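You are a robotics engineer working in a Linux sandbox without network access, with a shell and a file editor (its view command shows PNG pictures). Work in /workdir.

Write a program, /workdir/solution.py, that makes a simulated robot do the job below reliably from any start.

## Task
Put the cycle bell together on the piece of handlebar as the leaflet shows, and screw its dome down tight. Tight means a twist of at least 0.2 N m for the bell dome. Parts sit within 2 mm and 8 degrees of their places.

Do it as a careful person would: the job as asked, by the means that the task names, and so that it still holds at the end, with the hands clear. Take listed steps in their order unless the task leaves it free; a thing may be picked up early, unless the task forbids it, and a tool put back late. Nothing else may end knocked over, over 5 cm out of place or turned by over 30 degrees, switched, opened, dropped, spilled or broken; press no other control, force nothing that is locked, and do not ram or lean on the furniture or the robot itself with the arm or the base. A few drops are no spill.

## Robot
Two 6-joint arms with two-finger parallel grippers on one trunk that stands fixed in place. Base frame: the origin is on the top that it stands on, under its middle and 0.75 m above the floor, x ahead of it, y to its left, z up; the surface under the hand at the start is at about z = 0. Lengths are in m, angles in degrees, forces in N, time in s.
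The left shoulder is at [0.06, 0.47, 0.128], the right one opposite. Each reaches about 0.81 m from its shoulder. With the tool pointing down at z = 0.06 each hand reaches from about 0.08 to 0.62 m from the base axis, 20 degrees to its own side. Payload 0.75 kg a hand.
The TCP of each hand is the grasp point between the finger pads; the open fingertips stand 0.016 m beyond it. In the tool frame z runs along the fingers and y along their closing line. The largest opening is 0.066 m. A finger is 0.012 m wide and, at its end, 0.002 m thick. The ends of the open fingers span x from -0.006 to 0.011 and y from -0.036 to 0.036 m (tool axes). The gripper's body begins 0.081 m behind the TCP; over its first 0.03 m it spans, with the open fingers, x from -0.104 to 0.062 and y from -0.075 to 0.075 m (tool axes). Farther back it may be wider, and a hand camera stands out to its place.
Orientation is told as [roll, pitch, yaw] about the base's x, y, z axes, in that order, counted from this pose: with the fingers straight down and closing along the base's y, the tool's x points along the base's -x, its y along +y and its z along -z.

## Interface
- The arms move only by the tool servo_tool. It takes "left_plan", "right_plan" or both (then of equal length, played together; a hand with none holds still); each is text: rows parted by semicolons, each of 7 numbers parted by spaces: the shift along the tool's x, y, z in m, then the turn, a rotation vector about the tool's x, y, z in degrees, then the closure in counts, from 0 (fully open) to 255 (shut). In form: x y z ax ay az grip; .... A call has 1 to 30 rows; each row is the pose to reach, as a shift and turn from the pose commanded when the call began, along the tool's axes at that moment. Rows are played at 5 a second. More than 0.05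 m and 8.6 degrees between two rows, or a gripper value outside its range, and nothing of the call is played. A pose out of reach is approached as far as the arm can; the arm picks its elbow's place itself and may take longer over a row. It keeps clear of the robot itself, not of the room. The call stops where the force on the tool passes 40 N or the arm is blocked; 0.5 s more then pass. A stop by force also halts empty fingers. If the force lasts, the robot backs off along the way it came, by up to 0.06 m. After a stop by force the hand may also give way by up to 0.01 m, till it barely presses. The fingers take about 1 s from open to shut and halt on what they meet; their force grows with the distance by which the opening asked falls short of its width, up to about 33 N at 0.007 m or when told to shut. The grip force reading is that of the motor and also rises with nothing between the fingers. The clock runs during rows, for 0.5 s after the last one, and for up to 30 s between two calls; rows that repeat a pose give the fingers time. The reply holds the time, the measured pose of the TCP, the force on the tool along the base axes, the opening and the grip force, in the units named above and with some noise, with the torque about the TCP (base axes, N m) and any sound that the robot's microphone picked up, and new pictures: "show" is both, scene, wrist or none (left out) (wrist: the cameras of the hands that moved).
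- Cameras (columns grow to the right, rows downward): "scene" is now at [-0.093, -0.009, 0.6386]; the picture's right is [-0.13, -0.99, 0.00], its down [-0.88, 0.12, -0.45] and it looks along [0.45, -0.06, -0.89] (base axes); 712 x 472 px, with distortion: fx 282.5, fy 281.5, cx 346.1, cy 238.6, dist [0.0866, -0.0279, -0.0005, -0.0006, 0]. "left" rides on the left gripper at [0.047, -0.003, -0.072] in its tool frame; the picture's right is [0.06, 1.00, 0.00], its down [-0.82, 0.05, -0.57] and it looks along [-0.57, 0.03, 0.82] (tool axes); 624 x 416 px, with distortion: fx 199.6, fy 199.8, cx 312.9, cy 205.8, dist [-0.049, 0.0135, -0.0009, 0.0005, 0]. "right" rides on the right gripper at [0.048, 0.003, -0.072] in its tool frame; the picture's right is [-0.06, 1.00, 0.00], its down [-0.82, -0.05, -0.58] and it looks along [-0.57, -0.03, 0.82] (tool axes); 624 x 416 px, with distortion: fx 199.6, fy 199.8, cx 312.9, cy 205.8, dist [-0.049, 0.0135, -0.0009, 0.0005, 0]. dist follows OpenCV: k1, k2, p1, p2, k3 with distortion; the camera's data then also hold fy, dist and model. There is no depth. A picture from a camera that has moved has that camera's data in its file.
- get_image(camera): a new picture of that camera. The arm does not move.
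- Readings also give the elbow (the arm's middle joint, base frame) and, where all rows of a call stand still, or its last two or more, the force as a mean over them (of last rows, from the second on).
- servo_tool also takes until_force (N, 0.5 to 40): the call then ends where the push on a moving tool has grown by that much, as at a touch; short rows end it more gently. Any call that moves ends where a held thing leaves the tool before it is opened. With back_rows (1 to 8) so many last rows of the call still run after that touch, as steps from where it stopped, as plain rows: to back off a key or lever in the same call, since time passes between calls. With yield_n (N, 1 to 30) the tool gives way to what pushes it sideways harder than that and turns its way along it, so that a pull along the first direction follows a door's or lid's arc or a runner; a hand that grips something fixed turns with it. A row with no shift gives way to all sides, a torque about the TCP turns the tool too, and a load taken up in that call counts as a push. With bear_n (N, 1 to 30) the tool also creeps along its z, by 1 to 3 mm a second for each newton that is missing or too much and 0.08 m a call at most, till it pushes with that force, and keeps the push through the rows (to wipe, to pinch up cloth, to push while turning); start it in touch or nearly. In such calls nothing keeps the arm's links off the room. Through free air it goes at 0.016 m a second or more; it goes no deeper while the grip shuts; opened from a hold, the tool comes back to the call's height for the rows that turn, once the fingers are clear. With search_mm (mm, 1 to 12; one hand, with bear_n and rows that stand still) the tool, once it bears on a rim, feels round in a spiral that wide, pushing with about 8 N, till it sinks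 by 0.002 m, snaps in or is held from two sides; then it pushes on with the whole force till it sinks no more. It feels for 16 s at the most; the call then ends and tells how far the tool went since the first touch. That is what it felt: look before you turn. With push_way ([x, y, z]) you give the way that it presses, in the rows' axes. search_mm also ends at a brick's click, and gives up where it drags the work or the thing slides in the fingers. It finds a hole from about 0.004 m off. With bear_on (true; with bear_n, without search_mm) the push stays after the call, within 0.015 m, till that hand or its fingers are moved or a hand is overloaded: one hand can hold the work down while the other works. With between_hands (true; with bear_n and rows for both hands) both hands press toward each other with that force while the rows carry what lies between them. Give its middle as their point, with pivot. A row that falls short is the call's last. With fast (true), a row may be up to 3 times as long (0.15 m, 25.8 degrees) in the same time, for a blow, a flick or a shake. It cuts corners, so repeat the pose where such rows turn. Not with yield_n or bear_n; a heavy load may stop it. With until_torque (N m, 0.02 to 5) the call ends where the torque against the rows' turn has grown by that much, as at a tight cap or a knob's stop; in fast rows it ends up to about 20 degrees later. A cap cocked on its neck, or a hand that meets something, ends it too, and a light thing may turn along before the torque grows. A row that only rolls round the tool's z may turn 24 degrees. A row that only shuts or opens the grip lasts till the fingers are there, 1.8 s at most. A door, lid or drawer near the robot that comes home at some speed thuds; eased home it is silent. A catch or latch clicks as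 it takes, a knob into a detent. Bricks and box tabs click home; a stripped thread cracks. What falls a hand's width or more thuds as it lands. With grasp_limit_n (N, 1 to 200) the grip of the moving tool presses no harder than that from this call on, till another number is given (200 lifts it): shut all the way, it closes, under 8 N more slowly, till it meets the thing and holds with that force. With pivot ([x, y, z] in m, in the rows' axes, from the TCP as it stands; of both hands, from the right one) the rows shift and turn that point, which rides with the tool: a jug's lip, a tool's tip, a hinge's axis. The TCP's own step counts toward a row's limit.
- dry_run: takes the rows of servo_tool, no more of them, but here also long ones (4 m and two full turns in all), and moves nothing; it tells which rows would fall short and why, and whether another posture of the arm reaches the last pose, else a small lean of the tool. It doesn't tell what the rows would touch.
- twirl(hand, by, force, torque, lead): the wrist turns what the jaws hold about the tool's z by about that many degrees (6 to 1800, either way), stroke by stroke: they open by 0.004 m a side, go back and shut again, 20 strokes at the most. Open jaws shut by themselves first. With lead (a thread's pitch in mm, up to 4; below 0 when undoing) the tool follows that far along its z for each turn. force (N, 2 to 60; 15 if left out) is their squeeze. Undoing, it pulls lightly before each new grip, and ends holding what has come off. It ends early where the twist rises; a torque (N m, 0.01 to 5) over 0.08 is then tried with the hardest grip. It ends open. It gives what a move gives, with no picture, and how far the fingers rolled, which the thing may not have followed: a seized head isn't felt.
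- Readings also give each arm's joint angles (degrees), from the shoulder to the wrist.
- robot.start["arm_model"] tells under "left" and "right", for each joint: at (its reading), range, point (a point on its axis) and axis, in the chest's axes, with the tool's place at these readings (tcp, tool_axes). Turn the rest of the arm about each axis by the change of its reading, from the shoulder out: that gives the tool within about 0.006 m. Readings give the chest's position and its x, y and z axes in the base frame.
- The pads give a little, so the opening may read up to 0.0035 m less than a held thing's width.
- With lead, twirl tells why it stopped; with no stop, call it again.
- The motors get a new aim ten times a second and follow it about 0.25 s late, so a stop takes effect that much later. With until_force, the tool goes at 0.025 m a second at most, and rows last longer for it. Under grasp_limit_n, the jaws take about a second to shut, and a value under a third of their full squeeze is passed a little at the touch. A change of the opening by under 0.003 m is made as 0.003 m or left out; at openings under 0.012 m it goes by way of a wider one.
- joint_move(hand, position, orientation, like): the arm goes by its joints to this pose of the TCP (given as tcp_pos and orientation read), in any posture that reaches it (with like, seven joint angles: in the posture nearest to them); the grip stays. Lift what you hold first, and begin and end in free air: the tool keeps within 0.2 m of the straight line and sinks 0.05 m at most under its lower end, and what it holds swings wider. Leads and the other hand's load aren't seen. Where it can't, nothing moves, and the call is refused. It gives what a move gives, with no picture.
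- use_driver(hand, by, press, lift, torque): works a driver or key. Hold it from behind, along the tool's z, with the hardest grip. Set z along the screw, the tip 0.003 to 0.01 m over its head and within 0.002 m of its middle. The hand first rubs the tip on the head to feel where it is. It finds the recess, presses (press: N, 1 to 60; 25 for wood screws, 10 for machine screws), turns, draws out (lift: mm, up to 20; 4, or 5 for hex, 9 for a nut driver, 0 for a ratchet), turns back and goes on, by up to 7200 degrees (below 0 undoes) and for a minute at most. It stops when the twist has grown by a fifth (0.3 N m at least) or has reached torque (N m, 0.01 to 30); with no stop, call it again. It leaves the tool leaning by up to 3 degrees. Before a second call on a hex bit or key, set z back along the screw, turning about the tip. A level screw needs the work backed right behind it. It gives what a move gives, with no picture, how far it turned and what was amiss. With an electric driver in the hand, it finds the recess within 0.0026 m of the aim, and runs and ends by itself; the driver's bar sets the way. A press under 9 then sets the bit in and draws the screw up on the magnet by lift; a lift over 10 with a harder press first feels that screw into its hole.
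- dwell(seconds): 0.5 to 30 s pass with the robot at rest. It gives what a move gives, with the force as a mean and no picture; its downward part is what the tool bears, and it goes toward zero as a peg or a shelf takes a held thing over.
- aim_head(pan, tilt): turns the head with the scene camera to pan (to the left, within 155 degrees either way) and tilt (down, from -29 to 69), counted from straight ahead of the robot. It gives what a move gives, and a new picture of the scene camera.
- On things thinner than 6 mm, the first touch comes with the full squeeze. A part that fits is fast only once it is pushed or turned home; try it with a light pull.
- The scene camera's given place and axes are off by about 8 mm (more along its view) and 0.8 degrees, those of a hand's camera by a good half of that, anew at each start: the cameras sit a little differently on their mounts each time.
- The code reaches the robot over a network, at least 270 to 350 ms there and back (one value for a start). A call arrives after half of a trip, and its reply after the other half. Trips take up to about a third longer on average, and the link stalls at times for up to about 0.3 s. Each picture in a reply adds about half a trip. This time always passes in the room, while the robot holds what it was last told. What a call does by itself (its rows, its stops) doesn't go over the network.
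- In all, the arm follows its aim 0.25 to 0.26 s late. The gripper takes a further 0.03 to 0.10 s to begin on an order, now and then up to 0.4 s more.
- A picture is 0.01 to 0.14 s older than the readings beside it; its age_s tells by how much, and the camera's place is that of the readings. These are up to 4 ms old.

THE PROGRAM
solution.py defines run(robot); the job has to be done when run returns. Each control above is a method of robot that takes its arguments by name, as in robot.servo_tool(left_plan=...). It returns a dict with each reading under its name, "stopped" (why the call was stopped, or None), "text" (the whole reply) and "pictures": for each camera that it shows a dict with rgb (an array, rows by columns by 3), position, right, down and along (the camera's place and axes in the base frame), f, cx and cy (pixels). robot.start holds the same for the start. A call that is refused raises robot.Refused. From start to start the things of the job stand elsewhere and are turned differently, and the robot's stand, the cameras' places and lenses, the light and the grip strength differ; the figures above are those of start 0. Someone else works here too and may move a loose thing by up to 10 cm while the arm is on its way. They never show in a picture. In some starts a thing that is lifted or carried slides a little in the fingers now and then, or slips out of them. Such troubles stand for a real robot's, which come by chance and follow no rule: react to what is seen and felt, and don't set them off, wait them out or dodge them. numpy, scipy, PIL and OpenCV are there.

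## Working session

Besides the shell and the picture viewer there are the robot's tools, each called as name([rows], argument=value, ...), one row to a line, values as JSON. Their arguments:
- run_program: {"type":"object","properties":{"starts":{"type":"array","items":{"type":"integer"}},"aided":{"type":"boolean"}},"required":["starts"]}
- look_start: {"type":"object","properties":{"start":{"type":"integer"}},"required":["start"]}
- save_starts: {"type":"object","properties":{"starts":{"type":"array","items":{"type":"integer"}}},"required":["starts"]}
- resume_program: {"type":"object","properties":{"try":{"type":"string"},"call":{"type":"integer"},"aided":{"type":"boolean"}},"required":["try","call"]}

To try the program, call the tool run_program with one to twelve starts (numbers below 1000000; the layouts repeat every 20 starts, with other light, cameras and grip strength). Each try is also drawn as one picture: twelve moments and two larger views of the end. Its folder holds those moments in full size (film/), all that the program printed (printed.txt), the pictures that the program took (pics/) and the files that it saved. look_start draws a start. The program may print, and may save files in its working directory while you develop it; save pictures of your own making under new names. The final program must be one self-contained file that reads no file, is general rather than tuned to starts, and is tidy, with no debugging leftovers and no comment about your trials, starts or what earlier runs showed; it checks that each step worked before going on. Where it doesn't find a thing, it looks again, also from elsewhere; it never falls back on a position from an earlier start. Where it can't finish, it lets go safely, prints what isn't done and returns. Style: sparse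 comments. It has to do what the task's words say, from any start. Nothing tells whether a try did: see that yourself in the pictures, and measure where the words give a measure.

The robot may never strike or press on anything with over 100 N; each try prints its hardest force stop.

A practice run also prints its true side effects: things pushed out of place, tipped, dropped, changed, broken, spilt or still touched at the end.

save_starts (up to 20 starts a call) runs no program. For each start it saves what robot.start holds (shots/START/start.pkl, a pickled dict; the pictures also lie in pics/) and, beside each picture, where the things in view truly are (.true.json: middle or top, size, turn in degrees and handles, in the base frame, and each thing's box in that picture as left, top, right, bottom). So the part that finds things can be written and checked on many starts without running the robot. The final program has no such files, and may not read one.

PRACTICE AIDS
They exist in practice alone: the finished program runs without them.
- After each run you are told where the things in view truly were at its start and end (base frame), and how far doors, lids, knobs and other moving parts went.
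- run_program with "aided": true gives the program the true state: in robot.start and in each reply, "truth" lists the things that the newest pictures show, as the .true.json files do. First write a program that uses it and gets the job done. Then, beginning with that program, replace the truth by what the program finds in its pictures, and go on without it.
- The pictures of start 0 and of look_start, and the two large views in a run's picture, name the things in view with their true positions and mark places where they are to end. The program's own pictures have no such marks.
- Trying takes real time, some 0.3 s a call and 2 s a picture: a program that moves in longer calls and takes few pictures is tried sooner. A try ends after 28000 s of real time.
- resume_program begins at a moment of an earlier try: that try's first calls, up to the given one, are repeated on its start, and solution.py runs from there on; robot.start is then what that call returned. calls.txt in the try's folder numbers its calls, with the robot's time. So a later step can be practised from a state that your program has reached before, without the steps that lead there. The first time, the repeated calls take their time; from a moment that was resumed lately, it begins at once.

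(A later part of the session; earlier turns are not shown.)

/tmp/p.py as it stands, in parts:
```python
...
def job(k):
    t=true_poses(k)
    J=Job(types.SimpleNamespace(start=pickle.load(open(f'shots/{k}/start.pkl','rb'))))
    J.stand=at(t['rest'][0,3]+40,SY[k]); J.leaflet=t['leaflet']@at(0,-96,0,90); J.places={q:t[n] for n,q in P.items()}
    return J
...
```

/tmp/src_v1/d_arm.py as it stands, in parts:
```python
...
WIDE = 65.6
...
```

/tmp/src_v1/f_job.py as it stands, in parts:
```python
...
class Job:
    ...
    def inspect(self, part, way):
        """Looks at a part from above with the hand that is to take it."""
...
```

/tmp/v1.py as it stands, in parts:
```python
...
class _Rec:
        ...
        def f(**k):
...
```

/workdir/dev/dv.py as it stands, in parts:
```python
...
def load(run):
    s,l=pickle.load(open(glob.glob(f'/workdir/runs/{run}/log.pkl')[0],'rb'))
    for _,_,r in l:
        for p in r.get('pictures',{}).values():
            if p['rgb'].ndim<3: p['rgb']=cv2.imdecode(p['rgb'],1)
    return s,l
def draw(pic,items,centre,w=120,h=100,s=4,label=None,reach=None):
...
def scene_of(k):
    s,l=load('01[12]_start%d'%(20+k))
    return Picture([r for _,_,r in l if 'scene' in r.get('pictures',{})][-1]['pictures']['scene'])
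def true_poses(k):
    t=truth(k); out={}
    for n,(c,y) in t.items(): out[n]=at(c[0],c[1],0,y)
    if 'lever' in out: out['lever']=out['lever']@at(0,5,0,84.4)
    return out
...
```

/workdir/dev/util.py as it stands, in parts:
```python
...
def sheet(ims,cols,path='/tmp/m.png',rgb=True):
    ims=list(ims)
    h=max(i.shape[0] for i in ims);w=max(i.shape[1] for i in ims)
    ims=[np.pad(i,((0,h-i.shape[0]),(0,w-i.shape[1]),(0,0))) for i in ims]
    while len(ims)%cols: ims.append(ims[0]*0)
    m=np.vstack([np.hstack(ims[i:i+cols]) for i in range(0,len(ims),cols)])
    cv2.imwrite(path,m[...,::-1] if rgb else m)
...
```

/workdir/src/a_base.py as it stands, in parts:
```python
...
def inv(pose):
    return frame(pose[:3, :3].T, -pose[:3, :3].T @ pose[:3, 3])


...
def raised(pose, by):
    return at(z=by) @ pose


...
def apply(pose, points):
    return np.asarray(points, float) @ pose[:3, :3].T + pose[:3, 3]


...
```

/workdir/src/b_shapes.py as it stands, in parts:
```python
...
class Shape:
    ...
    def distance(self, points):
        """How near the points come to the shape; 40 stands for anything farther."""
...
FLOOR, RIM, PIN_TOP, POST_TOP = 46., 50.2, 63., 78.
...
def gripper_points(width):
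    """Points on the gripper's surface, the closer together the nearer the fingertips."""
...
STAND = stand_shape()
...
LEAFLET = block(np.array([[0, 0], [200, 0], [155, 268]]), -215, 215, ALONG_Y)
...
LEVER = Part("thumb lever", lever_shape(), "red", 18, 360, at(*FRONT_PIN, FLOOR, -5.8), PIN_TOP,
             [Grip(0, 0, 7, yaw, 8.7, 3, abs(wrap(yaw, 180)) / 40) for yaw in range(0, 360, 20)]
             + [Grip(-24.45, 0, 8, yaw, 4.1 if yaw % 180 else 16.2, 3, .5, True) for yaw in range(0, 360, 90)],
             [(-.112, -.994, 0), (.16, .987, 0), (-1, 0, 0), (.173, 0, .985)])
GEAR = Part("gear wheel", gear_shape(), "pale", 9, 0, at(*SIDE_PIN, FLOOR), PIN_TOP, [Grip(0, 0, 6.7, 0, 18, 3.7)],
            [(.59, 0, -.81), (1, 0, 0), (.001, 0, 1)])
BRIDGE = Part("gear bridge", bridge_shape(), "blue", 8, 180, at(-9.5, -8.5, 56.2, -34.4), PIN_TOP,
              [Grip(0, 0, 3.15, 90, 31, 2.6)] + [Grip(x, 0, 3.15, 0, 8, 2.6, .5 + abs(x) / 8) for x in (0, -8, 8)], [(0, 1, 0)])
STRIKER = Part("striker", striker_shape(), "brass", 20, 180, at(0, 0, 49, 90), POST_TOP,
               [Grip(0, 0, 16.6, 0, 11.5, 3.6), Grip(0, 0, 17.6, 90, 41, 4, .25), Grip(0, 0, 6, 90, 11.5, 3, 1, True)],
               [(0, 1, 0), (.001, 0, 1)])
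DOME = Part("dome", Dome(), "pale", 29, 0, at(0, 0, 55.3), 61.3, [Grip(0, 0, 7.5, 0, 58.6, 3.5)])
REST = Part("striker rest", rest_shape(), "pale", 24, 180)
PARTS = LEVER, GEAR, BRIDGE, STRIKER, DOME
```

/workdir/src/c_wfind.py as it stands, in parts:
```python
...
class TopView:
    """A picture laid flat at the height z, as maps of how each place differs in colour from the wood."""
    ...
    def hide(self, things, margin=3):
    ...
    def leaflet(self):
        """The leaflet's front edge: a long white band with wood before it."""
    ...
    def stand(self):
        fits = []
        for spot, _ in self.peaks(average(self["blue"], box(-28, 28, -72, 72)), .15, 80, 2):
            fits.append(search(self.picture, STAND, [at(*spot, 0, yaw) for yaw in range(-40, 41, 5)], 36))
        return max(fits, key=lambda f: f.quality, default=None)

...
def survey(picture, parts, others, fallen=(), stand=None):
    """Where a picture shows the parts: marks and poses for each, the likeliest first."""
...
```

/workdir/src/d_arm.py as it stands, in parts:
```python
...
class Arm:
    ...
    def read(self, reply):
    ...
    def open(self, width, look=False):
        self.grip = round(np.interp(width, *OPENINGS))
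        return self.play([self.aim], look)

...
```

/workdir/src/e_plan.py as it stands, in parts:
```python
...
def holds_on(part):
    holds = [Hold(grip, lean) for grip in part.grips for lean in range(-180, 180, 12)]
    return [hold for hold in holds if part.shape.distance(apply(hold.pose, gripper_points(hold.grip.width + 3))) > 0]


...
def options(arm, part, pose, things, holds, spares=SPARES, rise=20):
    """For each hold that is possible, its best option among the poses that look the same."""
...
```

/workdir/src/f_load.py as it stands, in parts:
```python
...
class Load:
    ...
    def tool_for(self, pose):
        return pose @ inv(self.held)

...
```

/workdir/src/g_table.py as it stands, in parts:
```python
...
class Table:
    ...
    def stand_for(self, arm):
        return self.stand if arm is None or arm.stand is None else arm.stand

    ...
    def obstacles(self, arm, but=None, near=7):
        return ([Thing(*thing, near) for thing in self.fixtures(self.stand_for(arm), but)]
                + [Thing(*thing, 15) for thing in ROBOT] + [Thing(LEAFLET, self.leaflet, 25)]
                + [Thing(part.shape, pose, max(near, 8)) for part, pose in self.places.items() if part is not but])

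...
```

```bash
cd /workdir && cat src/h_job.py
```

```text
# ---------------------------------------------------------------- the job

RELAY_COST = 4
HOVER = POST_TOP + 12
# The dome's thread takes about three turns.
THREAD, STROKE = 1080, 150
TIGHT, ENOUGH = .2, .5


class Job(Table):
    def __init__(self, robot):
        super().__init__(robot)
        self.load = self.lost_at = None
        self.turned, self.twist = 0., 0.

    # ------------------------------------------------------------ choosing how

    def free_spots(self, part):
        things = [thing._replace(margin=4) for thing in self.obstacles(None, part)]
        ring = np.concatenate([np.c_[circle(r, n=36), np.full(36, 2)] for r in np.linspace(0, part.radius + 32, 6)])
        spots = [at(x, y) for x in range(125, 420, 35) for y in range(-210, 211, 35)]
        spots = [spot for spot in spots if crowding(apply(spot, ring), things) < .5]
        return sorted(spots, key=lambda spot: max(gap(spot, at(*shoulder(hand))) for hand in SIDE))

    def plan(self, part):
        """The best way to bring a part to its place, or else to lay it down so that it is nearer to that. Tells which."""
        place, holds, starts, ends = self.places[part], holds_on(part), [], []
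        for arm in self.arms:
            starts.append(options(arm, part, place, self.obstacles(arm, part), holds))
            found = options(arm, part, self.stand_for(arm) @ part.goal, self.obstacles(arm, part, 4),
                            [hold for hold in holds if hold.mounts], [SPARE_TO_LET_GO], HOVER - part.goal[2, 3])
            ends.append({hold: end._replace(cost=end.cost + hold.blindness) for hold, end in found.items()})
        direct = cheapest([way._replace(cost=way.cost + (arm.stand is None))
                           for arm, way in zip(self.arms, map(best_way, self.arms, starts, ends))])
        best, things = direct, self.obstacles(None, part, 12)

        def through(pose, ways):
            return cheapest([best_way(arm, found, options(arm, part, pose, things, shortlist(found, part, pose)))
                             for arm, found in zip(self.arms, ways)])

        floor = RELAY_COST + sum(min([o.cost for found in ways for o in found.values()], default=NO_WAY) for ways in (starts, ends))
        for rest in sorted(part.rests, key=turns_to_stand):
            ahead = 15 * turns_to_stand(rest) + 30 * (turns_to_stand(rest) >= turns_to_stand(place) > 0)
            for k, spot in enumerate(self.free_spots(part)[:24:2]):
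                for pose in part.headings(rest, 30):
                    if best.cost < floor + ahead + 1 + k:
                        break
                    there = through(spot @ pose, starts)
                    if there.cost + ahead < best.cost:
                        cost = there.cost + RELAY_COST + (ahead or through(spot @ pose, ends).cost)
                        best = cheapest([best, there._replace(cost=cost)])
        if best.cost >= NO_WAY:
            self.fallen.add(part)
            raise Trouble("no hand can take the %s where it lies" % part.name)
        note(" plan", best.arm.hand, "final" if best is direct else "RELAY to tilt %d" % tilt_of(best.end.pose), best.cost, tuple(best.hold.grip), "lean", best.hold.lean, "open", best.start.opening, "costs", best.start.cost, best.end.cost, best.end.pose[:2, 3])
        return best, best is direct

    def choose(self, part):
        """Plans, and plans again after the chosen hand has had a close look."""
        if part in self.fallen:
            self.examine(part)
            return self.plan(part)
        inspected = None
        for _ in range(5):
            way, final = self.plan(part)
            if way.arm is inspected:
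                break
            arm, before = way.arm, self.places[part]
            self.take_turn(arm)
            expected = self.places[part]
            tool = at(*(expected - before)[:2, 3]) @ way.start.tool
            arm.open(min(WIDE, way.start.opening + 10))
            self.travel(arm, arm.within_reach(backed(tool, 85 / abs(tool[2, 2]))))
            if not self.note_places(arm.picture(), arm, part):
                del self.places[part]
                self.fallen.add(part)
                raise Trouble("the %s is not where it was seen" % part.name)
            inspected = arm if gap(self.places[part], expected) < 30 else None
        return way, final

    # ------------------------------------------------------------ picking and laying down

    def close_in(self, arm, tool):
        for k in range(8):
            done = arm.move(tool, .6 if k else 1.5)
            miss = (arm.tool - tool)[:3, 3]
            note("  at", miss, arm.reply[arm.hand + "_wrist_force"])
            if np.hypot(*miss[:2]) < 1.2 + .15 * k and -2.5 < miss[2] < 1 + .15 * k + 2 * arm.bears:
                return
            if not done or k and np.linalg.norm(miss) > 6:
                break
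        raise Trouble("the %s hand does not get to its place" % arm.hand)

    def pick(self, part, way):
        self.take_turn(way.arm)
        arm, pose, hold = way.arm, way.start.pose, inv(way.start.pose) @ way.start.tool
        planned = apply(inv(hold), way.hold.grip[:3]) - TIP
        arm.open(way.start.opening)
        self.travel(arm, arm.within_reach(backed(pose @ hold, 32)), but=part)
        pose = self.refit(arm, part, pose, 12)
        arm.move(backed(pose @ hold, 10), 5, look=True)
        pose = self.refit(arm, part, pose, 6)
        for _ in range(3):
            self.close_in(arm, pose @ hold)
            arm.relax()
            load = Load(arm, part, way.hold, pose)
            self.fallen.add(part)
            arm.shut(look=True)
            load.look(first=True)
            miss = load.contact - planned
            note("  width", arm.width, arm.reply[arm.hand + "_finger_force"], "miss", miss)
            if load.quality > .25 and abs(miss[0]) < 3 and miss[2] < 2.5:
                break
            arm.open(way.start.opening, look=True)
            pose = self.refit(arm, part, load.pose, 6)
        else:
            raise Trouble("the %s gives no good grip" % part.name)
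        self.load = load
        del self.places[part]
        arm.move(raised(arm.tool, 20) if pose[2, 3] > 35 else backed(arm.tool, 20), 4, look=True)
        load.look()
        return load

    def let_go(self, load, upward):
        arm, self.load = load.arm, None
        arm.relax()
        arm.open(min(WIDE, arm.width + 1 + SPARE_TO_LET_GO))
        near, far = [raised(arm.tool, by) if upward else backed(arm.tool, by) for by in (12, 30)]
        arm.follow(arm.line(arm.tool, near, 1.5) + arm.line(near, arm.within_reach(far), 8))

    def put_down(self, load, pose, look=True):
        arm, part = load.arm, load.part

        def lowest():
            return apply(arm.tool, load.points())[:, 2].min()

        self.travel(arm, load.tool_for(raised(pose, 14)), load, look)
        if look:
            load.look()
        arm.move(load.tool_for(raised(pose, 8)), 2)
        for _ in range(4):
            if lowest() > .8 and not arm.bears:
                arm.move(raised(arm.tool, -lowest() - .5), 1.2, touch=True)
        note("  down", lowest(), part.lowest(load.pose), tilt_of(load.pose), arm.reply[arm.hand + "_wrist_force"])
        if not load.is_held:
            raise Trouble("the %s slipped out" % part.name)
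        self.places[part] = at(*(load.pose - pose)[:2, 3]) @ pose
        if look and tilt_of(pose) < 1 and part.lowest(load.pose) < 2.5:
            self.fallen.discard(part)
        self.let_go(load, False)

    def set_aside(self, load):
        """Lays a part down on a free spot, as it is held."""
        arm, part = load.arm, load.part
        if gap(load.pose, arm.stand) < 45:
            arm.move(arm.within_reach(raised(arm.tool, max(0, HOVER - part.lowest(load.pose)))), 3, touch=True)
        things, hold = self.obstacles(arm, part, 12), Hold(load.hold.grip, 0)
        hold.pose = inv(load.held)
        for rest in part.rests:
            for spot in sorted(self.free_spots(part), key=lambda spot: gap(spot, load.pose))[:12]:
                found = [options(arm, part, spot @ pose, things, [hold]).get(hold) for pose in part.headings(rest, 30)]
                best = min(filter(None, found), key=lambda o: o.cost, default=None)
                if best is not None and best.cost < 8:
                    return self.put_down(load, best.pose, look=False)
        raise Trouble("there is no room for the %s" % part.name)

    # ------------------------------------------------------------ mounting

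    def offset(self, load, goal):
        """Looks; gives the goal in the base frame and the held part's shift and turn from it."""
        load.look()
        stand = self.sight(load.arm, load)
        seen = inv(stand) @ load.pose
        note("  offset", (seen - goal)[:3, 3], untwist(inv(goal) @ seen)[3:], "over entry", (seen - goal)[2, 3] - load.part.entry, load.arm.reply[load.arm.hand + "_wrist_force"])
        return stand @ goal, (seen - goal)[:3, 3], np.linalg.norm(untwist(inv(goal) @ seen)[3:])

    def line_up(self, load, goal):
        """Brings a part to just over its pin; gives the goal in the base frame."""
        arm, part = load.arm, load.part
        for k in range(9):
            target, shift, askew = self.offset(load, goal)
            tool, aside, over = load.tool_for(target), np.hypot(*shift[:2]), shift[2] - part.entry
            crowded = crowding(apply(tool, gripper_points(round(arm.width))), self.obstacles(arm, part, 1))
            if load.quality < .2 or strain(arm, tool) + crowded >= NO_WAY or tilt_of(tool @ DOWN) > 50:
                raise Trouble("the %s sits badly in the fingers" % part.name)
            if aside < .4 + .06 * k and .5 < over < 7 and askew < 2.5:
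                break
            height = over if over > 10 and (aside > 4 or askew > 5) else np.clip(over - 1, 2.5, 7)
            arm.move(load.tool_for(raised(target, part.entry + height)), .5 if abs(over - height) < 3 else 2, look=True)
        return target

    def insert(self, load, goal):
        """Lowers a part onto its pin; if it comes to rest on the pin's top, tries again a little along the line of sight."""
        arm, entry = load.arm, load.part.entry
        self.travel(arm, arm.within_reach(load.tool_for(raised(arm.stand @ goal, HOVER - goal[2, 3]))), load)
        sight = unit((inv(arm.stand) @ arm.tool)[:2, 0])
        for nudge in (0, 0, 1, -1):
            target, height = self.line_up(load, at(*sight * nudge) @ goal), entry
            for _ in range(5):
                inside = height < entry - 2.5
                arm.move(load.tool_for(raised(target, -1 if inside else max(entry - 6, -1))), 1.5 if inside else .6, look=True, touch=True)
                target, (_, _, height), _ = self.offset(load, goal)
                if height < 1.2 or arm.bears and (height > entry - 2.5 or inside and height < 4.5):
                    break
            if height < max(entry - 7, min(4.5, entry - 2.5)):
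                return
            note("  NOT IN")
            arm.move(raised(arm.tool, entry + 5 - height), 1.5, look=True, touch=True)
        raise Trouble("the %s does not go onto its pin" % load.part.name)

    def mount(self, part):
        near, self.lost_at = self.lost_at, None
        self.seek(part, near)
        for _ in range(6):
            way, final = self.choose(part)
            way.hold.failures += 1
            load = self.pick(part, way)
            if final:
                goal = min([part.goal @ twin for twin in part.twins], key=lambda g: abs(wrap(yaw_of(g) - yaw_of(way.end.pose))))
                self.insert(load, goal)
                self.let_go(load, True)
                self.seated[part] = goal
                self.fallen.discard(part)
                return
            self.put_down(load, way.end.pose)
            way.hold.failures -= 1
        raise Trouble("the %s could not be brought into a good grip" % part.name)

    # ------------------------------------------------------------ checking and straightening

    def review(self, arm, part, yaw):
        """Looks at the bell with the hand turned to yaw; gives the poses on the stand of the part and the lever, where seen."""
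        point = apply(arm.stand, (-8, 0, 60))
        spins = wrap(yaw - arm.heading(point) + np.array([0, 25, -25]))
        arm.open(WIDE)
        picture = self.look_at(arm, point, (50, 65, 85), spins, False)
        stand, seen = self.sight(arm), {}
        for other in {part, LEVER} if picture else ():
            goal, axes = stand @ self.seated[other], level_axes(other.shape, stand @ self.seated[other])
            axes[:2, 3] = goal[:2, 3]
            sigma = (.7, .7, 2, 2, 2, 12) if other is part else (.3, .3, .5, .5, .5, 12)
            yaws = range(-30, 31, 10) if other is LEVER else range(-75, 91, 15) if other is STRIKER else [0]
            starts = [raised(goal, z) @ at(yaw=turned) for z in ((0, 4) if other is part else (0,)) for turned in yaws]
            others = self.fixtures(stand, other)[1:]
            fit = max([picture.fit(other.shape, start, sigma, (4, 3, 2, 2), others, axes=axes) for start in starts], key=evidence)
            note("  RESULT", other.name, (fit.pose - goal)[:3, 3], untwist(inv(goal) @ fit.pose)[3:], fit.quality, fit.seen)
            if fit.quality > .3 and fit.seen > 15:
                seen[other] = inv(stand) @ fit.pose
        return seen

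    def straighten(self, part, seen):
        """Turns a part on its pin, from where it is seen to its place."""
        goal, ways = self.seated[part], []
        askew = wrap(yaw_of(seen) - yaw_of(goal), part.period)
        for arm in self.arms:
            things, pose = self.obstacles(arm, part, 5), self.stand_for(arm) @ goal @ at(yaw=askew)
            holds = [hold for hold in holds_on(part) if abs(hold.lean) <= 36 and hold.grip.handle == (part is LEVER)]
            for hold, start in options(arm, part, pose, things, holds).items():
                end = option(arm, hold, start.pose @ at(yaw=-askew), things, SPARES[1:], 20)
                ways.append(Way(start.cost + end.cost + (arm.stand is None), arm, hold, start, end))
        cost, arm, hold, start, _ = cheapest(ways)
        note(" STRAIGHTEN", part.name, askew, cost, hold and (hold.grip, hold.lean))
        if cost >= NO_WAY:
            raise Trouble("the %s cannot be reached to be turned" % part.name)
        place = inv(self.stand_for(arm)) @ start.pose
        self.take_turn(arm)
        arm.open(start.opening)
        self.travel(arm, arm.within_reach(backed(arm.stand @ place @ hold.pose, 25)))
        place = self.sight(arm) @ place
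        self.close_in(arm, place @ hold.pose)
        arm.relax()
        arm.shut(8)
        arm.follow([arm.solve(place @ at(yaw=-yaw) @ hold.pose) for yaw in np.linspace(0, askew, int(abs(askew) / 3) + 3)], touch=True)
        self.let_go(Load(arm, part, hold, place), False)

    def verify(self, part):
        """Sees that a part is down on its pin and that all stands straight."""
        yaws = [0, 70, -70, 0, 180, 0]
        for yaw in yaws:
            arm = min(self.arms, key=lambda a: gap(a.tool, self.stand) + 1000 * (a.stand is None))
            seen = self.review(arm, part, yaw)
            down = part in seen and seen[part][2, 3] < part.goal[2, 3] + 2.5 and tilt_of(seen[part]) < 6
            if not down and yaw == -70 and self.turned == 0:
                del self.seated[part]
                self.fallen.add(part)
                self.lost_at = self.stand[:3, 3]
                raise Trouble("the %s is not seated" % part.name)
            askew = [p for p in (LEVER, STRIKER) if p in seen and abs(wrap(yaw_of(seen[p]) - yaw_of(p.goal), p.period)) > 4]
            if down and askew:
                self.straighten(askew[0], seen[askew[0]])
            elif down and LEVER in seen:
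                return
        raise Trouble("the parts are not seen to sit straight")

    # ------------------------------------------------------------ screwing

    def over_dome(self, arm, stand, height):
        """The tool's pose at the start of a stroke, with its fingertips at a height on the dome as it was put on."""
        pose = stand @ raised(DOME.goal, height + TIP[2]) @ DOWN
        return pose @ at(yaw=-STROKE - arm.solve(pose)[5])

    def tighten(self, arm):
        """Turns on in small steps with the hardest grip; gives the greatest twist felt."""
        arm.shut()
        twists = [0.]
        while len(twists) < 16 and max(twists) < ENOUGH and arm.aim[5] < JOINT_HIGH[5]:
            arm.roll(arm.aim[5] + 1.2, .6)
            twists.append(arm.torque)
        note("   tighten", np.array(twists))
        return max(twists)

    def screw(self):
        arm = max(self.arms, key=lambda a: slack(a.solve(self.over_dome(a, self.stand, 25))))
        self.take_turn(arm)
        arm.open(WIDE)
        self.travel(arm, arm.within_reach(self.over_dome(arm, arm.stand, 34)))
        drag = .1
        for _ in range(8):
            depth = 6 - min(self.turned, THREAD) / 450
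            arm.move(self.over_dome(arm, self.sight(arm), depth + 14), 4, look=True)
            self.close_in(arm, self.over_dome(arm, self.sight(arm), depth))
            arm.relax()
            arm.shut(18)
            if abs(arm.width - 58) > 3:
                raise Trouble("the dome is not in the fingers")
            arm.relax(press=4 if self.turned < 400 else 1)
            start = arm.joints[5]
            free = arm.roll(STROKE, 10, until_torque=.2)
            self.turned += arm.joints[5] - start
            note("  stroke", self.turned, arm.width, arm.reply[arm.hand + "_finger_force"], "tip", apply(inv(arm.stand) @ arm.tool, [0, 0, 15.7]), arm.torque)
            if free and self.turned < THREAD + 100:
                drag = np.clip(arm.torque, .05, .15)
            elif self.turned > THREAD / 2:
                self.twist = self.tighten(arm) - drag
            else:
                # Stiff this early, the dome sits askew on its thread: it is turned back to start again.
                start = arm.joints[5]
                arm.roll(-STROKE, 10, until_torque=.4)
                self.turned = max(0, self.turned + arm.joints[5] - start)
            arm.relax()
            arm.open(WIDE)
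            arm.move(arm.within_reach(raised(arm.tool, 20)), 4)
            if self.twist > TIGHT + .1:
                return
            arm.roll(-STROKE, 20)
        raise Trouble("the dome does not come tight")

    # ------------------------------------------------------------ the whole

    def recover(self):
        """Frees the hands after a step that did not work."""
        load = self.load
        if load is not None:
            load.arm.relax()
            if load.is_held:
                self.set_aside(load)
            else:
                self.load, self.lost_at = None, load.pose[:3, 3]
        for arm in self.arms:
            if arm.tool[2, 3] < 130 and (load is None or arm.grip == 255):
                arm.relax()
                if arm.grip == 255 and load is None:
                    arm.open(min(WIDE, arm.width + 8))
                arm.move(arm.within_reach(backed(arm.tool, 30)), 4, touch=True)

    def persist(self, step, *what, tries=8):
        """Repeats a step until it works; tells whether it did."""
        for k in range(tries):
            try:
                if k:
                    self.recover()
                note("=====", step.__name__, *[p.name for p in what])
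                step(*what)
                return True
            except (Trouble, self.robot.Refused) as trouble:
                note("TROUBLE", trouble)
                print("Trouble: %s." % trouble)
        return False

    def assemble(self, part):
        if part not in self.seated:
            self.mount(part)
        self.verify(part)

    def retire(self):
        if self.load is not None:
            self.let_go(self.load, True)
        for arm in self.arms:
            self.park(arm)

    def work(self):
        undone = ["put on the " + part.name for part in PARTS] + ["screw the dome tight", "see that all sits straight"]
        steps = [(self.assemble, part) for part in PARTS] + [(self.screw,), (self.verify, DOME)]
        if self.persist(self.find_stand, tries=2):
            while steps and self.persist(*steps.pop(0)):
                undone.pop(0)
        if undone:
            self.persist(self.recover, tries=2)
        self.persist(self.retire, tries=3)
        print("Not done: %s." % "; ".join(undone) if undone else "The bell is together; its dome took a twist of %.2f N m." % self.twist)


def run(robot):
    Job(robot).work()
```

```bash
cd /workdir && cat dev/dv.py dev/replay.py; echo ------; cat /tmp/p.py; echo ------; cat /tmp/f.py
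```

```text
import sys,glob,pickle,json
sys.path.insert(0,'/workdir/dev')
for f in sorted(glob.glob('/workdir/src/*.py')): exec(compile(open(f).read(),f,'exec'),globals())
from util import sheet,crop,views,grid
np.set_printoptions(precision=2,suppress=True,linewidth=220)
def note(*a): print(*[('%.2f'%x if isinstance(x,float) else x) for x in a])
def load(run):
    s,l=pickle.load(open(glob.glob(f'/workdir/runs/{run}/log.pkl')[0],'rb'))
    for _,_,r in l:
        for p in r.get('pictures',{}).values():
            if p['rgb'].ndim<3: p['rgb']=cv2.imdecode(p['rgb'],1)
    return s,l
def draw(pic,items,centre,w=120,h=100,s=4,label=None,reach=None):
    u=pic.pixels(np.array(centre,float)).astype(int); x0=int(np.clip(u[0]-w//2,0,pic.rgb.shape[1]-w)); y0=int(np.clip(u[1]-h//2,0,pic.rgb.shape[0]-h))
    im=crop(np.clip(pic.rgb,0,255).astype('uint8'),x0,y0,w,h,s,label,1.15)
    for (shape,pose),col in zip(items,((0,255,0),(255,255,0),(0,255,255),(255,0,255))*3):
        for p in pic.outline(shape,pose)[1]: cv2.circle(im,tuple(np.round((p-[x0,y0]+.5)*s*8-4).astype(int).tolist()),5,col,-1,cv2.LINE_AA,3)
        if reach:
            m=pic.match(shape,pose,reach)
            for p in m[1][m[3]>0]: cv2.circle(im,tuple(np.round((p-[x0,y0]+.5)*s*8-4).astype(int).tolist()),5,(255,0,255),-1,cv2.LINE_AA,3)
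    return im
def read_tool(r,h): return frame(Rotation.from_euler('xyz',r[h+'_orientation'],degrees=True).as_matrix(),np.array(r[h+'_tcp_pos'])*1000)@DOWN
NAMES={'red thumb lever':'lever','cream gear wheel':'gear','blue gear bridge':'bridge','bell striker':'striker','bell dome':'dome','striker rest':'rest','bell leaflet':'leaflet'}
def truth(k):
    out={}
    for c in ('left','right','scene'):
        for t in json.load(open(f'/workdir/shots/{k%20}/pics/000_{c}.true.json'))['things']:
            if t['name'] in NAMES: out[NAMES[t['name']]]=(np.array(t['centre'])*1000,t['yaw'])
    return out
def scene_of(k):
    s,l=load('01[12]_start%d'%(20+k))
    return Picture([r for _,_,r in l if 'scene' in r.get('pictures',{})][-1]['pictures']['scene'])
def true_poses(k):
    t=truth(k); out={}
    for n,(c,y) in t.items(): out[n]=at(c[0],c[1],0,y)
    if 'lever' in out: out['lever']=out['lever']@at(0,5,0,84.4)
    return out
def drop_views():
    out=[]
    for run in sorted(glob.glob('/workdir/runs/016_*')):
        s,l=load(run.split('/')[-1])
        for _,_,r in l:
            if 'cam' in r:
                name,hand,cam,mount,width,stand,t=r['cam']; p=Picture(r['pictures'][hand]); p.camera=cam; p.block_fingers(mount,width)
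                out.append((run[-3:],name,p,stand,t))
    return out
import pickle,glob,cv2,numpy as np,types
class Done(BaseException): pass
def replay(run,upto=None,patch=None,src=None,quiet=True):
    """Runs a try's program on its logged replies; returns its namespace with JOB."""
    d=glob.glob(f'/workdir/runs/{run}')[0]
    start,log=pickle.load(open(d+'/log.pkl','rb'))
    code=open(src or d+'/solution.py').read().split('\n# DEV')[0]
    ns={'note':(lambda *a:None) if quiet else (lambda *a:print('[%d]'%R.n,*a)),'print':lambda *a:None}
    class R:
        n=0
        class Refused(Exception): pass
        def __getattr__(s,name):
            def f(**k):
                if R.n>=min(len(log),upto or 1e9): raise Done()
                o=log[R.n]; R.n+=1
                if o[0]!=name: print('differs at',R.n); raise Done()
                r=o[2]
                return {**r,'pictures':{c:{**p,'rgb':cv2.imdecode(p['rgb'],1)} for c,p in r.get('pictures',{}).items()}}
            return f
    R.start=start
    exec(compile(code,d+'/solution.py','exec'),ns); ns['R']=R; ns['LOG']=log
    if patch: patch(ns)
    ns['JOB']=ns['Job'](R())
    try: ns['JOB'].work()
    except Done: pass
    return ns
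------
exec(open('/workdir/dev/dv.py').read())
import time,types
from multiprocessing import Pool
P=dict(lever=LEVER,gear=GEAR,bridge=BRIDGE,striker=STRIKER,dome=DOME,rest=REST)
SY=[-20,30,30,-20,30,30,-70,30,30,-20,-20,30,-20,30,-70,30,-120,-20,30,30]
def note(*a): pass
def job(k):
    t=true_poses(k)
    J=Job(types.SimpleNamespace(start=pickle.load(open(f'shots/{k}/start.pkl','rb'))))
    J.stand=at(t['rest'][0,3]+40,SY[k]); J.leaflet=t['leaflet']@at(0,-96,0,90); J.places={q:t[n] for n,q in P.items()}
    return J
def chain(J,q):
    s=''
    for it in range(4):
        try: w,fin=J.plan(q)
        except Trouble: s+='NONE'; break
        s+='%s%.1f g%d%s l%d'%(w.arm.hand[0].upper(),w.cost,w.hold.grip.yaw,'h'*w.hold.grip.handle,w.hold.lean); w.arm.stand=J.stand
        if fin: break
        J.places[q]=w.end.pose; s+=' >t%d '%tilt_of(w.end.pose)
    return s
def one(k):
    t0=time.time(); J=job(k); s='%2d'%k
    for q in PARTS:
        s+=' | '+chain(J,q); del J.places[q]; J.seated[q]=q.goal
    return s+' %.0fs'%(time.time()-t0)
if __name__=='__main__':
    print([len(holds_on(p)) for p in PARTS])
    with Pool(2) as Q: print('\n'.join(Q.map(one,range(20))))
------
exec(open('/workdir/dev/dv.py').read())
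import time
P=dict(lever=LEVER,gear=GEAR,bridge=BRIDGE,striker=STRIKER,dome=DOME,rest=REST)
for k in range(20):
    t0=time.time()
    p=scene_of(k); t=true_poses(k); v=TopView(p); L=v.leaflet(); v.hide([(LEAFLET,L)],7); S=v.stand()
    O=[(LEAFLET,L),(STAND,S.pose)]
    F=survey(p,P.values(),O); F={n:F[q.name] for n,q in P.items()}
    d=np.median([t[n][:2,3]-F[n][0][1][:2,3] for n in P if F[n]],0)
    s='%2d st(%d,%d,%.0f)%.2f '%(k,*(S.pose[:2,3]+d),yaw_of(S.pose),S.quality)
    for n,q in P.items():
        s+='|%s'%n[:3]
        for i,(m,f) in enumerate(F[n][:2]):
            e=np.linalg.norm(f[:2,3]+d-t[n][:2,3]); ye=wrap(yaw_of(f)-yaw_of(t[n]),q.period or 1e-6)
            s+=' %s%d'%(('%d,%d:'%(e,ye) if e<25 else 'X') if i==0 else ('!' if e<25 else 'x'),m*100)
    print(s)
print(time.time()-t0)
```

```bash
cd /workdir && cat > /tmp/q.py <<'E'
exec(open('/tmp/p.py').read().split("if __name__")[0])
J=job(0)
for part in PARTS:
    arm=J.arms[1]
    things=J.obstacles(arm,part,4)
    res=[]
    for h in holds_on(part):
        if not h.mounts or h.lean not in (0,12,-12): continue
        tool=J.stand@part.goal@h.pose
        pts=apply(tool,gripper_points(round(min(WIDE,h.grip.width+5))))
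        res.append((tuple(h.grip[:4]),h.lean,[round(float(t.shape.distance(apply(inv(t.pose),pts))),1) for t in things[:1+len(J.seated)]]))
    print(part.name); 
    for r in res[:14]: print('  ',r)
    del J.places[part]; J.seated[part]=part.goal
E
OMP_NUM_THREADS=1 python3 /tmp/q.py; grep -n "plan\|offset\|NOT IN" runs/017_start122/notes.txt | head -50 | cut -c1-170
```

```text
thumb lever
   ((0, 0, 7, 0), -12, [3.0])
   ((0, 0, 7, 0), 0, [2.9])
   ((0, 0, 7, 0), 12, [1.9])
   ((0, 0, 7, 20), -12, [3.0])
   ((0, 0, 7, 20), 0, [2.7])
   ((0, 0, 7, 20), 12, [0.7])
   ((0, 0, 7, 40), -12, [3.0])
   ((0, 0, 7, 40), 0, [-0.6])
   ((0, 0, 7, 40), 12, [-2.2])
   ((0, 0, 7, 60), -12, [0.2])
   ((0, 0, 7, 60), 0, [-2.3])
   ((0, 0, 7, 60), 12, [-1.8])
   ((0, 0, 7, 80), -12, [-1.4])
   ((0, 0, 7, 80), 0, [-1.8])
gear wheel
   ((0, 0, 6.7, 0), -12, [-2.4, 3.4])
   ((0, 0, 6.7, 0), 0, [-2.5, 3.4])
   ((0, 0, 6.7, 0), 12, [-2.6, 3.2])
gear bridge
   ((0, 0, 3.15, 90), -12, [5.0, 2.2, -0.1])
   ((0, 0, 3.15, 90), 0, [5.0, 2.3, 0.9])
   ((0, 0, 3.15, 90), 12, [5.0, 2.3, -0.1])
   ((0, 0, 3.15, 0), -12, [-1.9, 4.5, 2.0])
   ((0, 0, 3.15, 0), 0, [-1.9, 4.6, 0.9])
   ((0, 0, 3.15, 0), 12, [-1.9, 4.5, 0.2])
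   ((-8, 0, 3.15, 0), -12, [-0.1, 2.2, 5.6])
   ((-8, 0, 3.15, 0), 0, [-2.2, 2.3, 5.4])
   ((-8, 0, 3.15, 0), 12, [-2.0, 2.3, 5.4])
   ((8, 0, 3.15, 0), -12, [-2.2, 7.3, 0.7])
   ((8, 0, 3.15, 0), 0, [-1.7, 8.3, 0.9])
   ((8, 0, 3.15, 0), 12, [-2.1, 7.3, -0.1])
striker
   ((0, 0, 16.6, 0), -12, [4.6, 5.7, 5.2, -0.9])
   ((0, 0, 16.6, 0), 0, [4.9, 6.7, 6.2, -0.5])
   ((0, 0, 16.6, 0), 12, [4.9, 6.4, 6.6, 0.6])
   ((0, 0, 17.6, 90), -12, [6.7, 13.2, 5.8, 4.1])
   ((0, 0, 17.6, 90), 0, [6.7, 14.2, 6.8, 4.1])
   ((0, 0, 17.6, 90), 12, [6.7, 13.2, 5.8, 4.1])
dome
   ((0, 0, 7.5, 0), -12, [12.3, 12.9, 7.7, 13.1, 11.4])
   ((0, 0, 7.5, 0), 0, [13.3, 12.7, 7.7, 13.1, 11.4])
   ((0, 0, 7.5, 0), 12, [12.3, 12.3, 7.7, 13.1, 11.4])
14:[4]  plan left final 0.29 Grip(yaw=0, depth=5, width=8.7, cost=0.0) lean 0.00 yaws -142.94 -6.23 [310.55  31.02]
19:[12]   stand [323.5   27.71] 4.12 offsets [-0.    0.07 -0.13 -0.64  0.    0.14]
24:[15]  plan left final 0.29 Grip(yaw=0, depth=5, width=8.7, cost=0.0) lean 0.00 yaws -138.53 -1.68 [304.69  24.35]
33:[25]   offset [ 0.39 -3.47 32.93] [ 0.07 -0.81  0.08] over entry 15.93 [-3.8, 6.5, -1.5]
36:[26]   offset [-0.52 -0.51 23.34] [-0.06  0.13 -0.03] over entry 6.34 [2.7, -5.3, 0.6]
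39:[27]   offset [-0.04  0.46 20.69] [-0.04 -0.1  -0.04] over entry 3.69 [2.1, -3.9, 1.2]
42:[28]   offset [-0.39 -0.14 12.26] [-0.32  0.14  0.18] over entry -4.74 [-0.8, -0.4, 2.7]
45:[29]   offset [-0.41  0.23  0.38] [-0.34  0.09 -0.  ] over entry -16.62 [0.7, -0.2, 11.1]
54:[34]  plan left final 0.68 Grip(yaw=0, depth=5, width=18, cost=0) lean 0.00 yaws 180.00 -55.88 [324.58  12.75]
56:[37]  plan left final 0.57 Grip(yaw=0, depth=5, width=18, cost=0) lean 0.00 yaws 180.00 -55.88 [324.58  12.75]
64:[46]   offset [ 2.91  1.33 31.51] [ 0.18  0.44 -0.4 ] over entry 14.51 [-4.6, 7.7, -0.9]
67:[47]   offset [-0.51 -1.89 21.15] [ 0.03 -0.26  0.46] over entry 4.15 [5.3, -7.4, 1.4]
70:[48]   offset [-1.38  0.35 20.19] [ 0.11  0.38 -0.15] over entry 3.19 [0.8, -2.4, -0.6]
73:[49]   offset [-0.11  1.46 21.  ] [ 0.08  0.43 -0.12] over entry 4.00 [-1.9, 0.8, -2.1]
76:[50]   offset [ 0.89 -0.55 20.59] [-0.   -0.33 -0.09] over entry 3.59 [3.1, -5.0, -0.2]
79:[51]   offset [ 0.47 -0.57 20.78] [-0.05 -0.26  0.41] over entry 3.78 [-1.8, 2.4, -0.6]
82:[52]   offset [-0.05 -0.44 11.07] [ 0.11 -0.34 -0.3 ] over entry -5.93 [-0.4, 2.2, 0.1]
85:[53]   offset [ 0.27 -0.54  0.04] [ 0.04 -0.55 -0.1 ] over entry -16.96 [0.6, -1.2, 2.5]
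93:[58]  plan right final 2.79 Grip(yaw=90, depth=1.5, width=31, cost=0) lean 0.00 yaws -21.84 59.72 [314.63  18.55]
98:[66]   stand [340.77  29.31] -1.47 offsets [ 0.    0.49 -0.64 -1.   -3.12 -0.91]
101:[68]  plan right final 2.79 Grip(yaw=90, depth=1.5, width=31, cost=0) lean 0.00 yaws -20.45 54.13 [331.06  21.06]
111:[78]   offset [ 0.56  0.52 27.26] [ 0.   -0.1  -0.08] over entry 20.46 [-5.1, -8.5, -2.3]
114:[79]   offset [ 0.28  0.05 12.12] [-0.07 -0.11  0.49] over entry 5.32 [4.5, 8.0, 1.7]
117:[80]   offset [0.32 0.25 6.42] [ 0.15 -0.05  0.25] over entry -0.38 [0.7, 2.2, 1.8]
120:[81]   offset [-0.18 -0.05  0.02] [-0.08  0.35  0.14] over entry -6.78 [0.0, 0.4, 7.2]
127:[86]  plan left final 0.67 Grip(yaw=90, depth=14, width=41, cost=0.5) lean 0.00 yaws -68.77 4.12 [323.5   27.71]
131:[88]  plan left final 0.66 Grip(yaw=90, depth=14, width=41, cost=0.5) lean 0.00 yaws -65.16 4.12 [323.5   27.71]
139:[96]   offset [ 1.07  1.68 40.81] [0.3  0.41 0.08] over entry 11.81 [-4.2, 7.3, -1.7]
142:[97]   offset [ 1.52 -1.35 35.66] [ 0.12 -0.03  0.12] over entry 6.66 [1.3, -2.0, 3.4]
145:[98]   offset [-1.38 -0.36 29.  ] [-0.15  0.33  0.16] over entry 0.00 [4.7, -7.8, 1.4]
148:[99]   offset [-1.6   0.53 30.37] [-0.32  0.41 -0.34] over entry 1.37 [-0.3, -1.9, -1.4]
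151:[100]   offset [ 0.19  0.52 32.18] [ 0.18  0.24 -0.07] over entry 3.18 [3.2, -4.2, -0.2]
154:[101]   offset [ 0.76  0.08 22.75] [0.09 0.09 0.39] over entry -6.25 [-1.3, 1.7, 0.4]
157:[102]   offset [-0.07 -0.42 -0.49] [-0.49 -0.03 -0.12] over entry -29.49 [0.3, -0.1, 13.3]
163:[107]  plan right final 0.58 Grip(yaw=0, depth=5, width=58.6, cost=0) lean 0.00 yaws 30.00 -91.47 [340.77  29.31]
166:[109]  plan right final 0.58 Grip(yaw=0, depth=5, width=58.6, cost=0) lean 0.00 yaws 30.00 -91.47 [340.77  29.31]
175:[119]   offset [ 1.68 -1.98 24.75] [-0.09 -0.8   0.11] over entry 18.75 [-5.6, -9.1, -1.5]
178:[120]   offset [0.61 1.25 7.26] [ 0.03 -0.1  -0.52] over entry 1.26 [6.0, 10.3, 1.9]
181:[121]   offset [-0.71 -0.35  5.81] [-0.23 -0.32  0.01] over entry -0.19 [6.3, 10.5, 0.4]
184:[122]   offset [ 1.59  1.05 12.89] [ 0.45  0.14 -0.12] over entry 6.89 [-1.1, -2.1, -3.3]
187:[123]   offset [ 0.22 -0.45 14.12] [ 0.1  -0.14  0.72] over entry 8.12 [1.0, 0.4, -2.0]
190:[124]   offset [ 0.38  0.33 10.49] [ 0.11  0.32 -0.53] over entry 4.49 [-0.4, -0.7, -1.6]
193:[125]   offset [0.07 0.71 0.71] [ 0.27 -0.05  0.22] over entry -5.29 [1.8, 2.5, 11.0]
```

```bash
cd /workdir && python3 - <<'E'
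import re
p='src/h_job.py'; s=open(p).read()
s=s.replace('''HOVER = POST_TOP + 12
''','''HOVER = POST_TOP + 12
# A part let go this far above its place slides home by itself.
SLIDE = 2.5
''')
s=s.replace('''found = options(arm, part, self.stand_for(arm) @ part.goal, self.obstacles(arm, part, 4),''','''found = options(arm, part, self.stand_for(arm) @ raised(part.goal, SLIDE), self.obstacles(arm, part, 4),''')
s=s.replace('''tool, aside, over = load.tool_for(target), np.hypot''','''tool, aside, over = load.tool_for(raised(target, SLIDE)), np.hypot''')
open(p,'w').write(s)
E
OMP_NUM_THREADS=1 python3 /tmp/p.py
sed -i 's/F={n:F\[q.name\] for n,q in P.items()}/F={n:F[q] for n,q in P.items()}/' /tmp/f.py; OMP_NUM_THREADS=1 python3 /tmp/f.py
```

```text
[214, 30, 120, 77, 30]
 0 | L2.2 g0 l-12 | L1.9 g0 l-12 | R1.7 g90 l0 | R0.7 g90 l0 | L1.0 g0 l-12 3s
 1 | R3.6 g180 l12 | L1.5 g0 l0 | L1.5 g90 l0 | L4.2 g90 l-12 | L0.0 g0 l0 3s
 2 | R1.3 g180 l0 | L3.1 g0 l12 | R0.4 g90 l0 | L0.7 g90 l0 | R0.5 g0 l0 4s
 3 | L1.7 g180 l0 | L0.5 g0 l0 | L3.3 g90 l12 | R1.7 g90 l0 | R0.0 g0 l0 4s
 4 | L1.3 g180 l0 | R2.2 g0 l-12 | R3.1 g90 l-12 | L1.1 g90 l0 | L0.0 g0 l0 3s
 5 | L1.4 g180 l0 | L0.5 g0 l0 | R5.6 g0 l0 >t0 R0.2 g90 l0 | R1.7 g90 l0 | L0.0 g0 l0 5s
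 6 | R1.5 g180 l0 | R0.6 g0 l0 | R0.5 g90 l0 | R0.8 g90 l0 | R0.0 g0 l0 4s
 7 | L1.5 g180 l0 | L0.5 g0 l0 | R4.1 g90 l-12 | R2.7 g90 l12 | L0.0 g0 l0 4s
 8 | L1.4 g180 l0 | R2.2 g0 l-12 | L7.3 g90 l24 | L1.7 g90 l-12 | L0.0 g0 l0 4s
 9 | L3.5 g340 l-12 | R1.7 g0 l0 | R0.2 g90 l0 | R0.7 g90 l0 | R0.0 g0 l0 4s
10 | R1.5 g180 l0 | L1.6 g0 l0 | R6.9 g0 l12 | R1.9 g90 l0 | R0.0 g0 l0 5s
11 | L1.4 g180 l0 | L1.3 g0 l12 | L0.6 g90 l0 | L1.8 g90 l12 | L0.0 g0 l0 4s
12 | R1.4 g180 l0 | R0.6 g0 l0 | R0.3 g90 l0 | R0.7 g90 l0 | L1.0 g0 l0 4s
13 | L1.5 g180 l0 | R1.7 g0 l0 | L0.6 g90 l0 | L0.7 g90 l0 | L0.1 g0 l0 4s
14 | R1.8 g180 l0 | R0.7 g0 l0 | R12.1 g0 l24 | R2.6 g90 l12 | R0.2 g0 l0 5s
15 | L1.4 g180 l0 | L0.7 g0 l0 | R1.2 g90 l0 | L0.7 g90 l0 | L0.0 g0 l0 4s
16 | R2.8 g180 l12 | R3.9 g0 l36 | R0.2 g90 l0 | R0.7 g90 l0 | R0.0 g0 l0 3s
17 | R1.5 g180 l0 | L3.0 g0 l-12 | R0.2 g90 l0 | L1.9 g90 l12 | R0.0 g0 l0 4s
18 | R2.1 g0 l0 | R0.6 g0 l0 | R0.3 g90 l0 | R0.7 g90 l0 | R0.0 g0 l0 4s
19 | L1.7 g180 l0 | L0.8 g0 l0 | L0.9 g90 l0 | R8.0 g0 l12 >t0 L0.8 g90 l0 | L0.0 g0 l0 6s
 0 st(374,-19,1)0.67 |lev 3,0:72|gea 3,0:76|bri 1,-1:81|str 1,0:40|dom 9,0:50 x21|res 6,0:91 x56
 1 st(375,30,0)0.66 |lev 0,2:53|gea 1,0:68 x26|bri 1,0:67|str 1,0:45|dom 2,0:67 x17|res 5,0:91 x32
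 2 st(325,29,-1)0.74 |lev 3,-1:78|gea 1,0:80 x16|bri 2,0:93|str 3,-2:57|dom 7,0:63 x20|res 0,0:94 x30
 3 st(274,-17,1)0.59 |lev 4,1:61|gea 4,0:88 x18|bri 2,1:68|str 1,-1:45|dom 14,0:62 x32|res 6,0:93 x20
 4 st(375,30,-0)0.67 |lev 0,0:65|gea 0,0:71 x22|bri 0,-2:73|str 0,0:40|dom 13,0:57|res 2,0:91 x29
 5 st(325,30,-0)0.64 |lev 2,0:61|gea 0,0:84 x15|bri 0,1:73|str 1,2:29|dom 3,0:58 x28|res 2,0:93 x32
 6 st(275,-70,-0)0.77 |lev 2,0:71|gea 2,0:98 x19|bri 2,3:90|str 2,0:58 x17|dom 5,0:80 x20|res 1,0:93 x24
 7 st(374,30,0)0.60 |lev 7,0:65|gea 1,0:73 x20|bri 4,3:69|str 4,2:46|dom 10,0:40 x18|res 4,0:94 x51
 8 st(374,30,0)0.58 |lev 0,0:62|gea 0,0:63 x22|bri 1,1:65|str 0,-1:39|dom 12,0:43|res 4,1:91 x44
 9 st(374,-20,0)0.65 |lev 6,1:73|gea 4,0:73|bri 2,0:77|str 2,4:49|dom 1,0:51|res 5,-1:81 x51
10 st(224,-20,1)0.71 |lev 0,0:81|gea 6,0:74 x18|bri 1,2:82|str 2,0:41|dom 12,0:56|res 4,0:93 x23
11 st(225,30,1)0.61 |lev 4,0:64|gea 2,0:88 x16|bri 2,1:75|str 1,0:40|dom 12,0:41 x22|res 5,0:89 x41
12 st(324,-19,-1)0.58 |lev 2,0:65|gea 0,0:69 x26|bri 2,1:72|str 0,0:38|dom 1,0:57|res 2,0:90 x18
13 st(321,29,2)0.59 |lev 13,-176:34|gea 2,0:82 x17|bri 2,5:51|str 7,2:45|dom 5,0:64 x24|res 7,2:91 x25
14 st(324,-69,-1)0.64 |lev 3,0:76|gea 1,0:78 x16|bri|str 3,-1:51 x21|dom 4,0:72 x24|res 3,-3:74 x30
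15 st(325,29,-0)0.59 |lev 2,0:66|gea 1,0:79 x21|bri 2,-1:65|str 0,45:21|dom 1,0:53 x25|res 1,0:88 x29
16 st(375,-119,-0)0.66 |lev 1,0:60|gea 0,0:73 x21|bri 0,0:58|str 0,0:36 x23|dom 10,0:59 x38|res 4,0:92 x40
17 st(374,-19,0)0.66 |lev 2,0:70|gea 0,0:83 x15|bri 0,0:74|str 1,0:49|dom 11,0:47 x27|res 5,0:95 x50
18 st(275,31,-1)0.73 |lev X41 !15|gea 2,0:98 x17|bri 2,0:81|str 2,0:54|dom 7,0:44 x17|res 1,0:96 x48
19 st(224,30,0)0.66 |lev 4,0:64|gea 1,0:98 x20|bri 1,1:54|str 3,-1:39|dom 10,0:47|res 2,0:92 x20
1.645991325378418
```

```bash
cd /workdir && cat > /tmp/g.py <<'E'
exec(open('/workdir/dev/dv.py').read())
P=dict(lever=LEVER,gear=GEAR,bridge=BRIDGE,striker=STRIKER,dome=DOME,rest=REST)
ims=[]
for k,n in ((13,'lever'),(14,'bridge'),(18,'lever'),(15,'striker')):
    p=scene_of(k); t=true_poses(k); v=TopView(p); L=v.leaflet(); v.hide([(LEAFLET,L)],7); S=v.stand()
    O=[(LEAFLET,L),(STAND,S.pose)]
    F=survey(p,P.values(),O)[P[n]]
    print(k,n,t[n][:2,3],[(m,f[:2,3]) for m,f in F])
    ims.append(draw(p,[(P[n].shape,f) for m,f in F],t[n][:3,3],90,70,4,str(k)))
    if k==18: ims.append(draw(p,[],F[0][1][:3,3],90,70,4,str(k)))
from util import sheet
import inspect; print(inspect.getsource(sheet))
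sheet(ims,3,'/tmp/a.png')
E
OMP_NUM_THREADS=1 python3 /tmp/g.py
```

```text
13 lever [155.65 102.28] [(np.float64(0.34522308831167464), array([172.05, 122.93]))]
14 bridge [ 365. -125.] []
18 lever [341.01 -49.26] [(np.float64(0.4145870950972226), array([378.17, -63.55])), (np.float64(0.15998498062559674), array([338.68, -51.41]))]
15 striker [237. -66.] [(np.float64(0.21142879285737085), array([238.52, -61.78]))]
def sheet(ims,cols,path='/tmp/m.png',rgb=True):
    ims=list(ims)
    h=max(i.shape[0] for i in ims);w=max(i.shape[1] for i in ims)
    ims=[np.pad(i,((0,h-i.shape[0]),(0,w-i.shape[1]),(0,0))) for i in ims]
    while len(ims)%cols: ims.append(ims[0]*0)
    m=np.vstack([np.hstack(ims[i:i+cols]) for i in range(0,len(ims),cols)])
    cv2.imwrite(path,m[...,::-1] if rgb else m)
```

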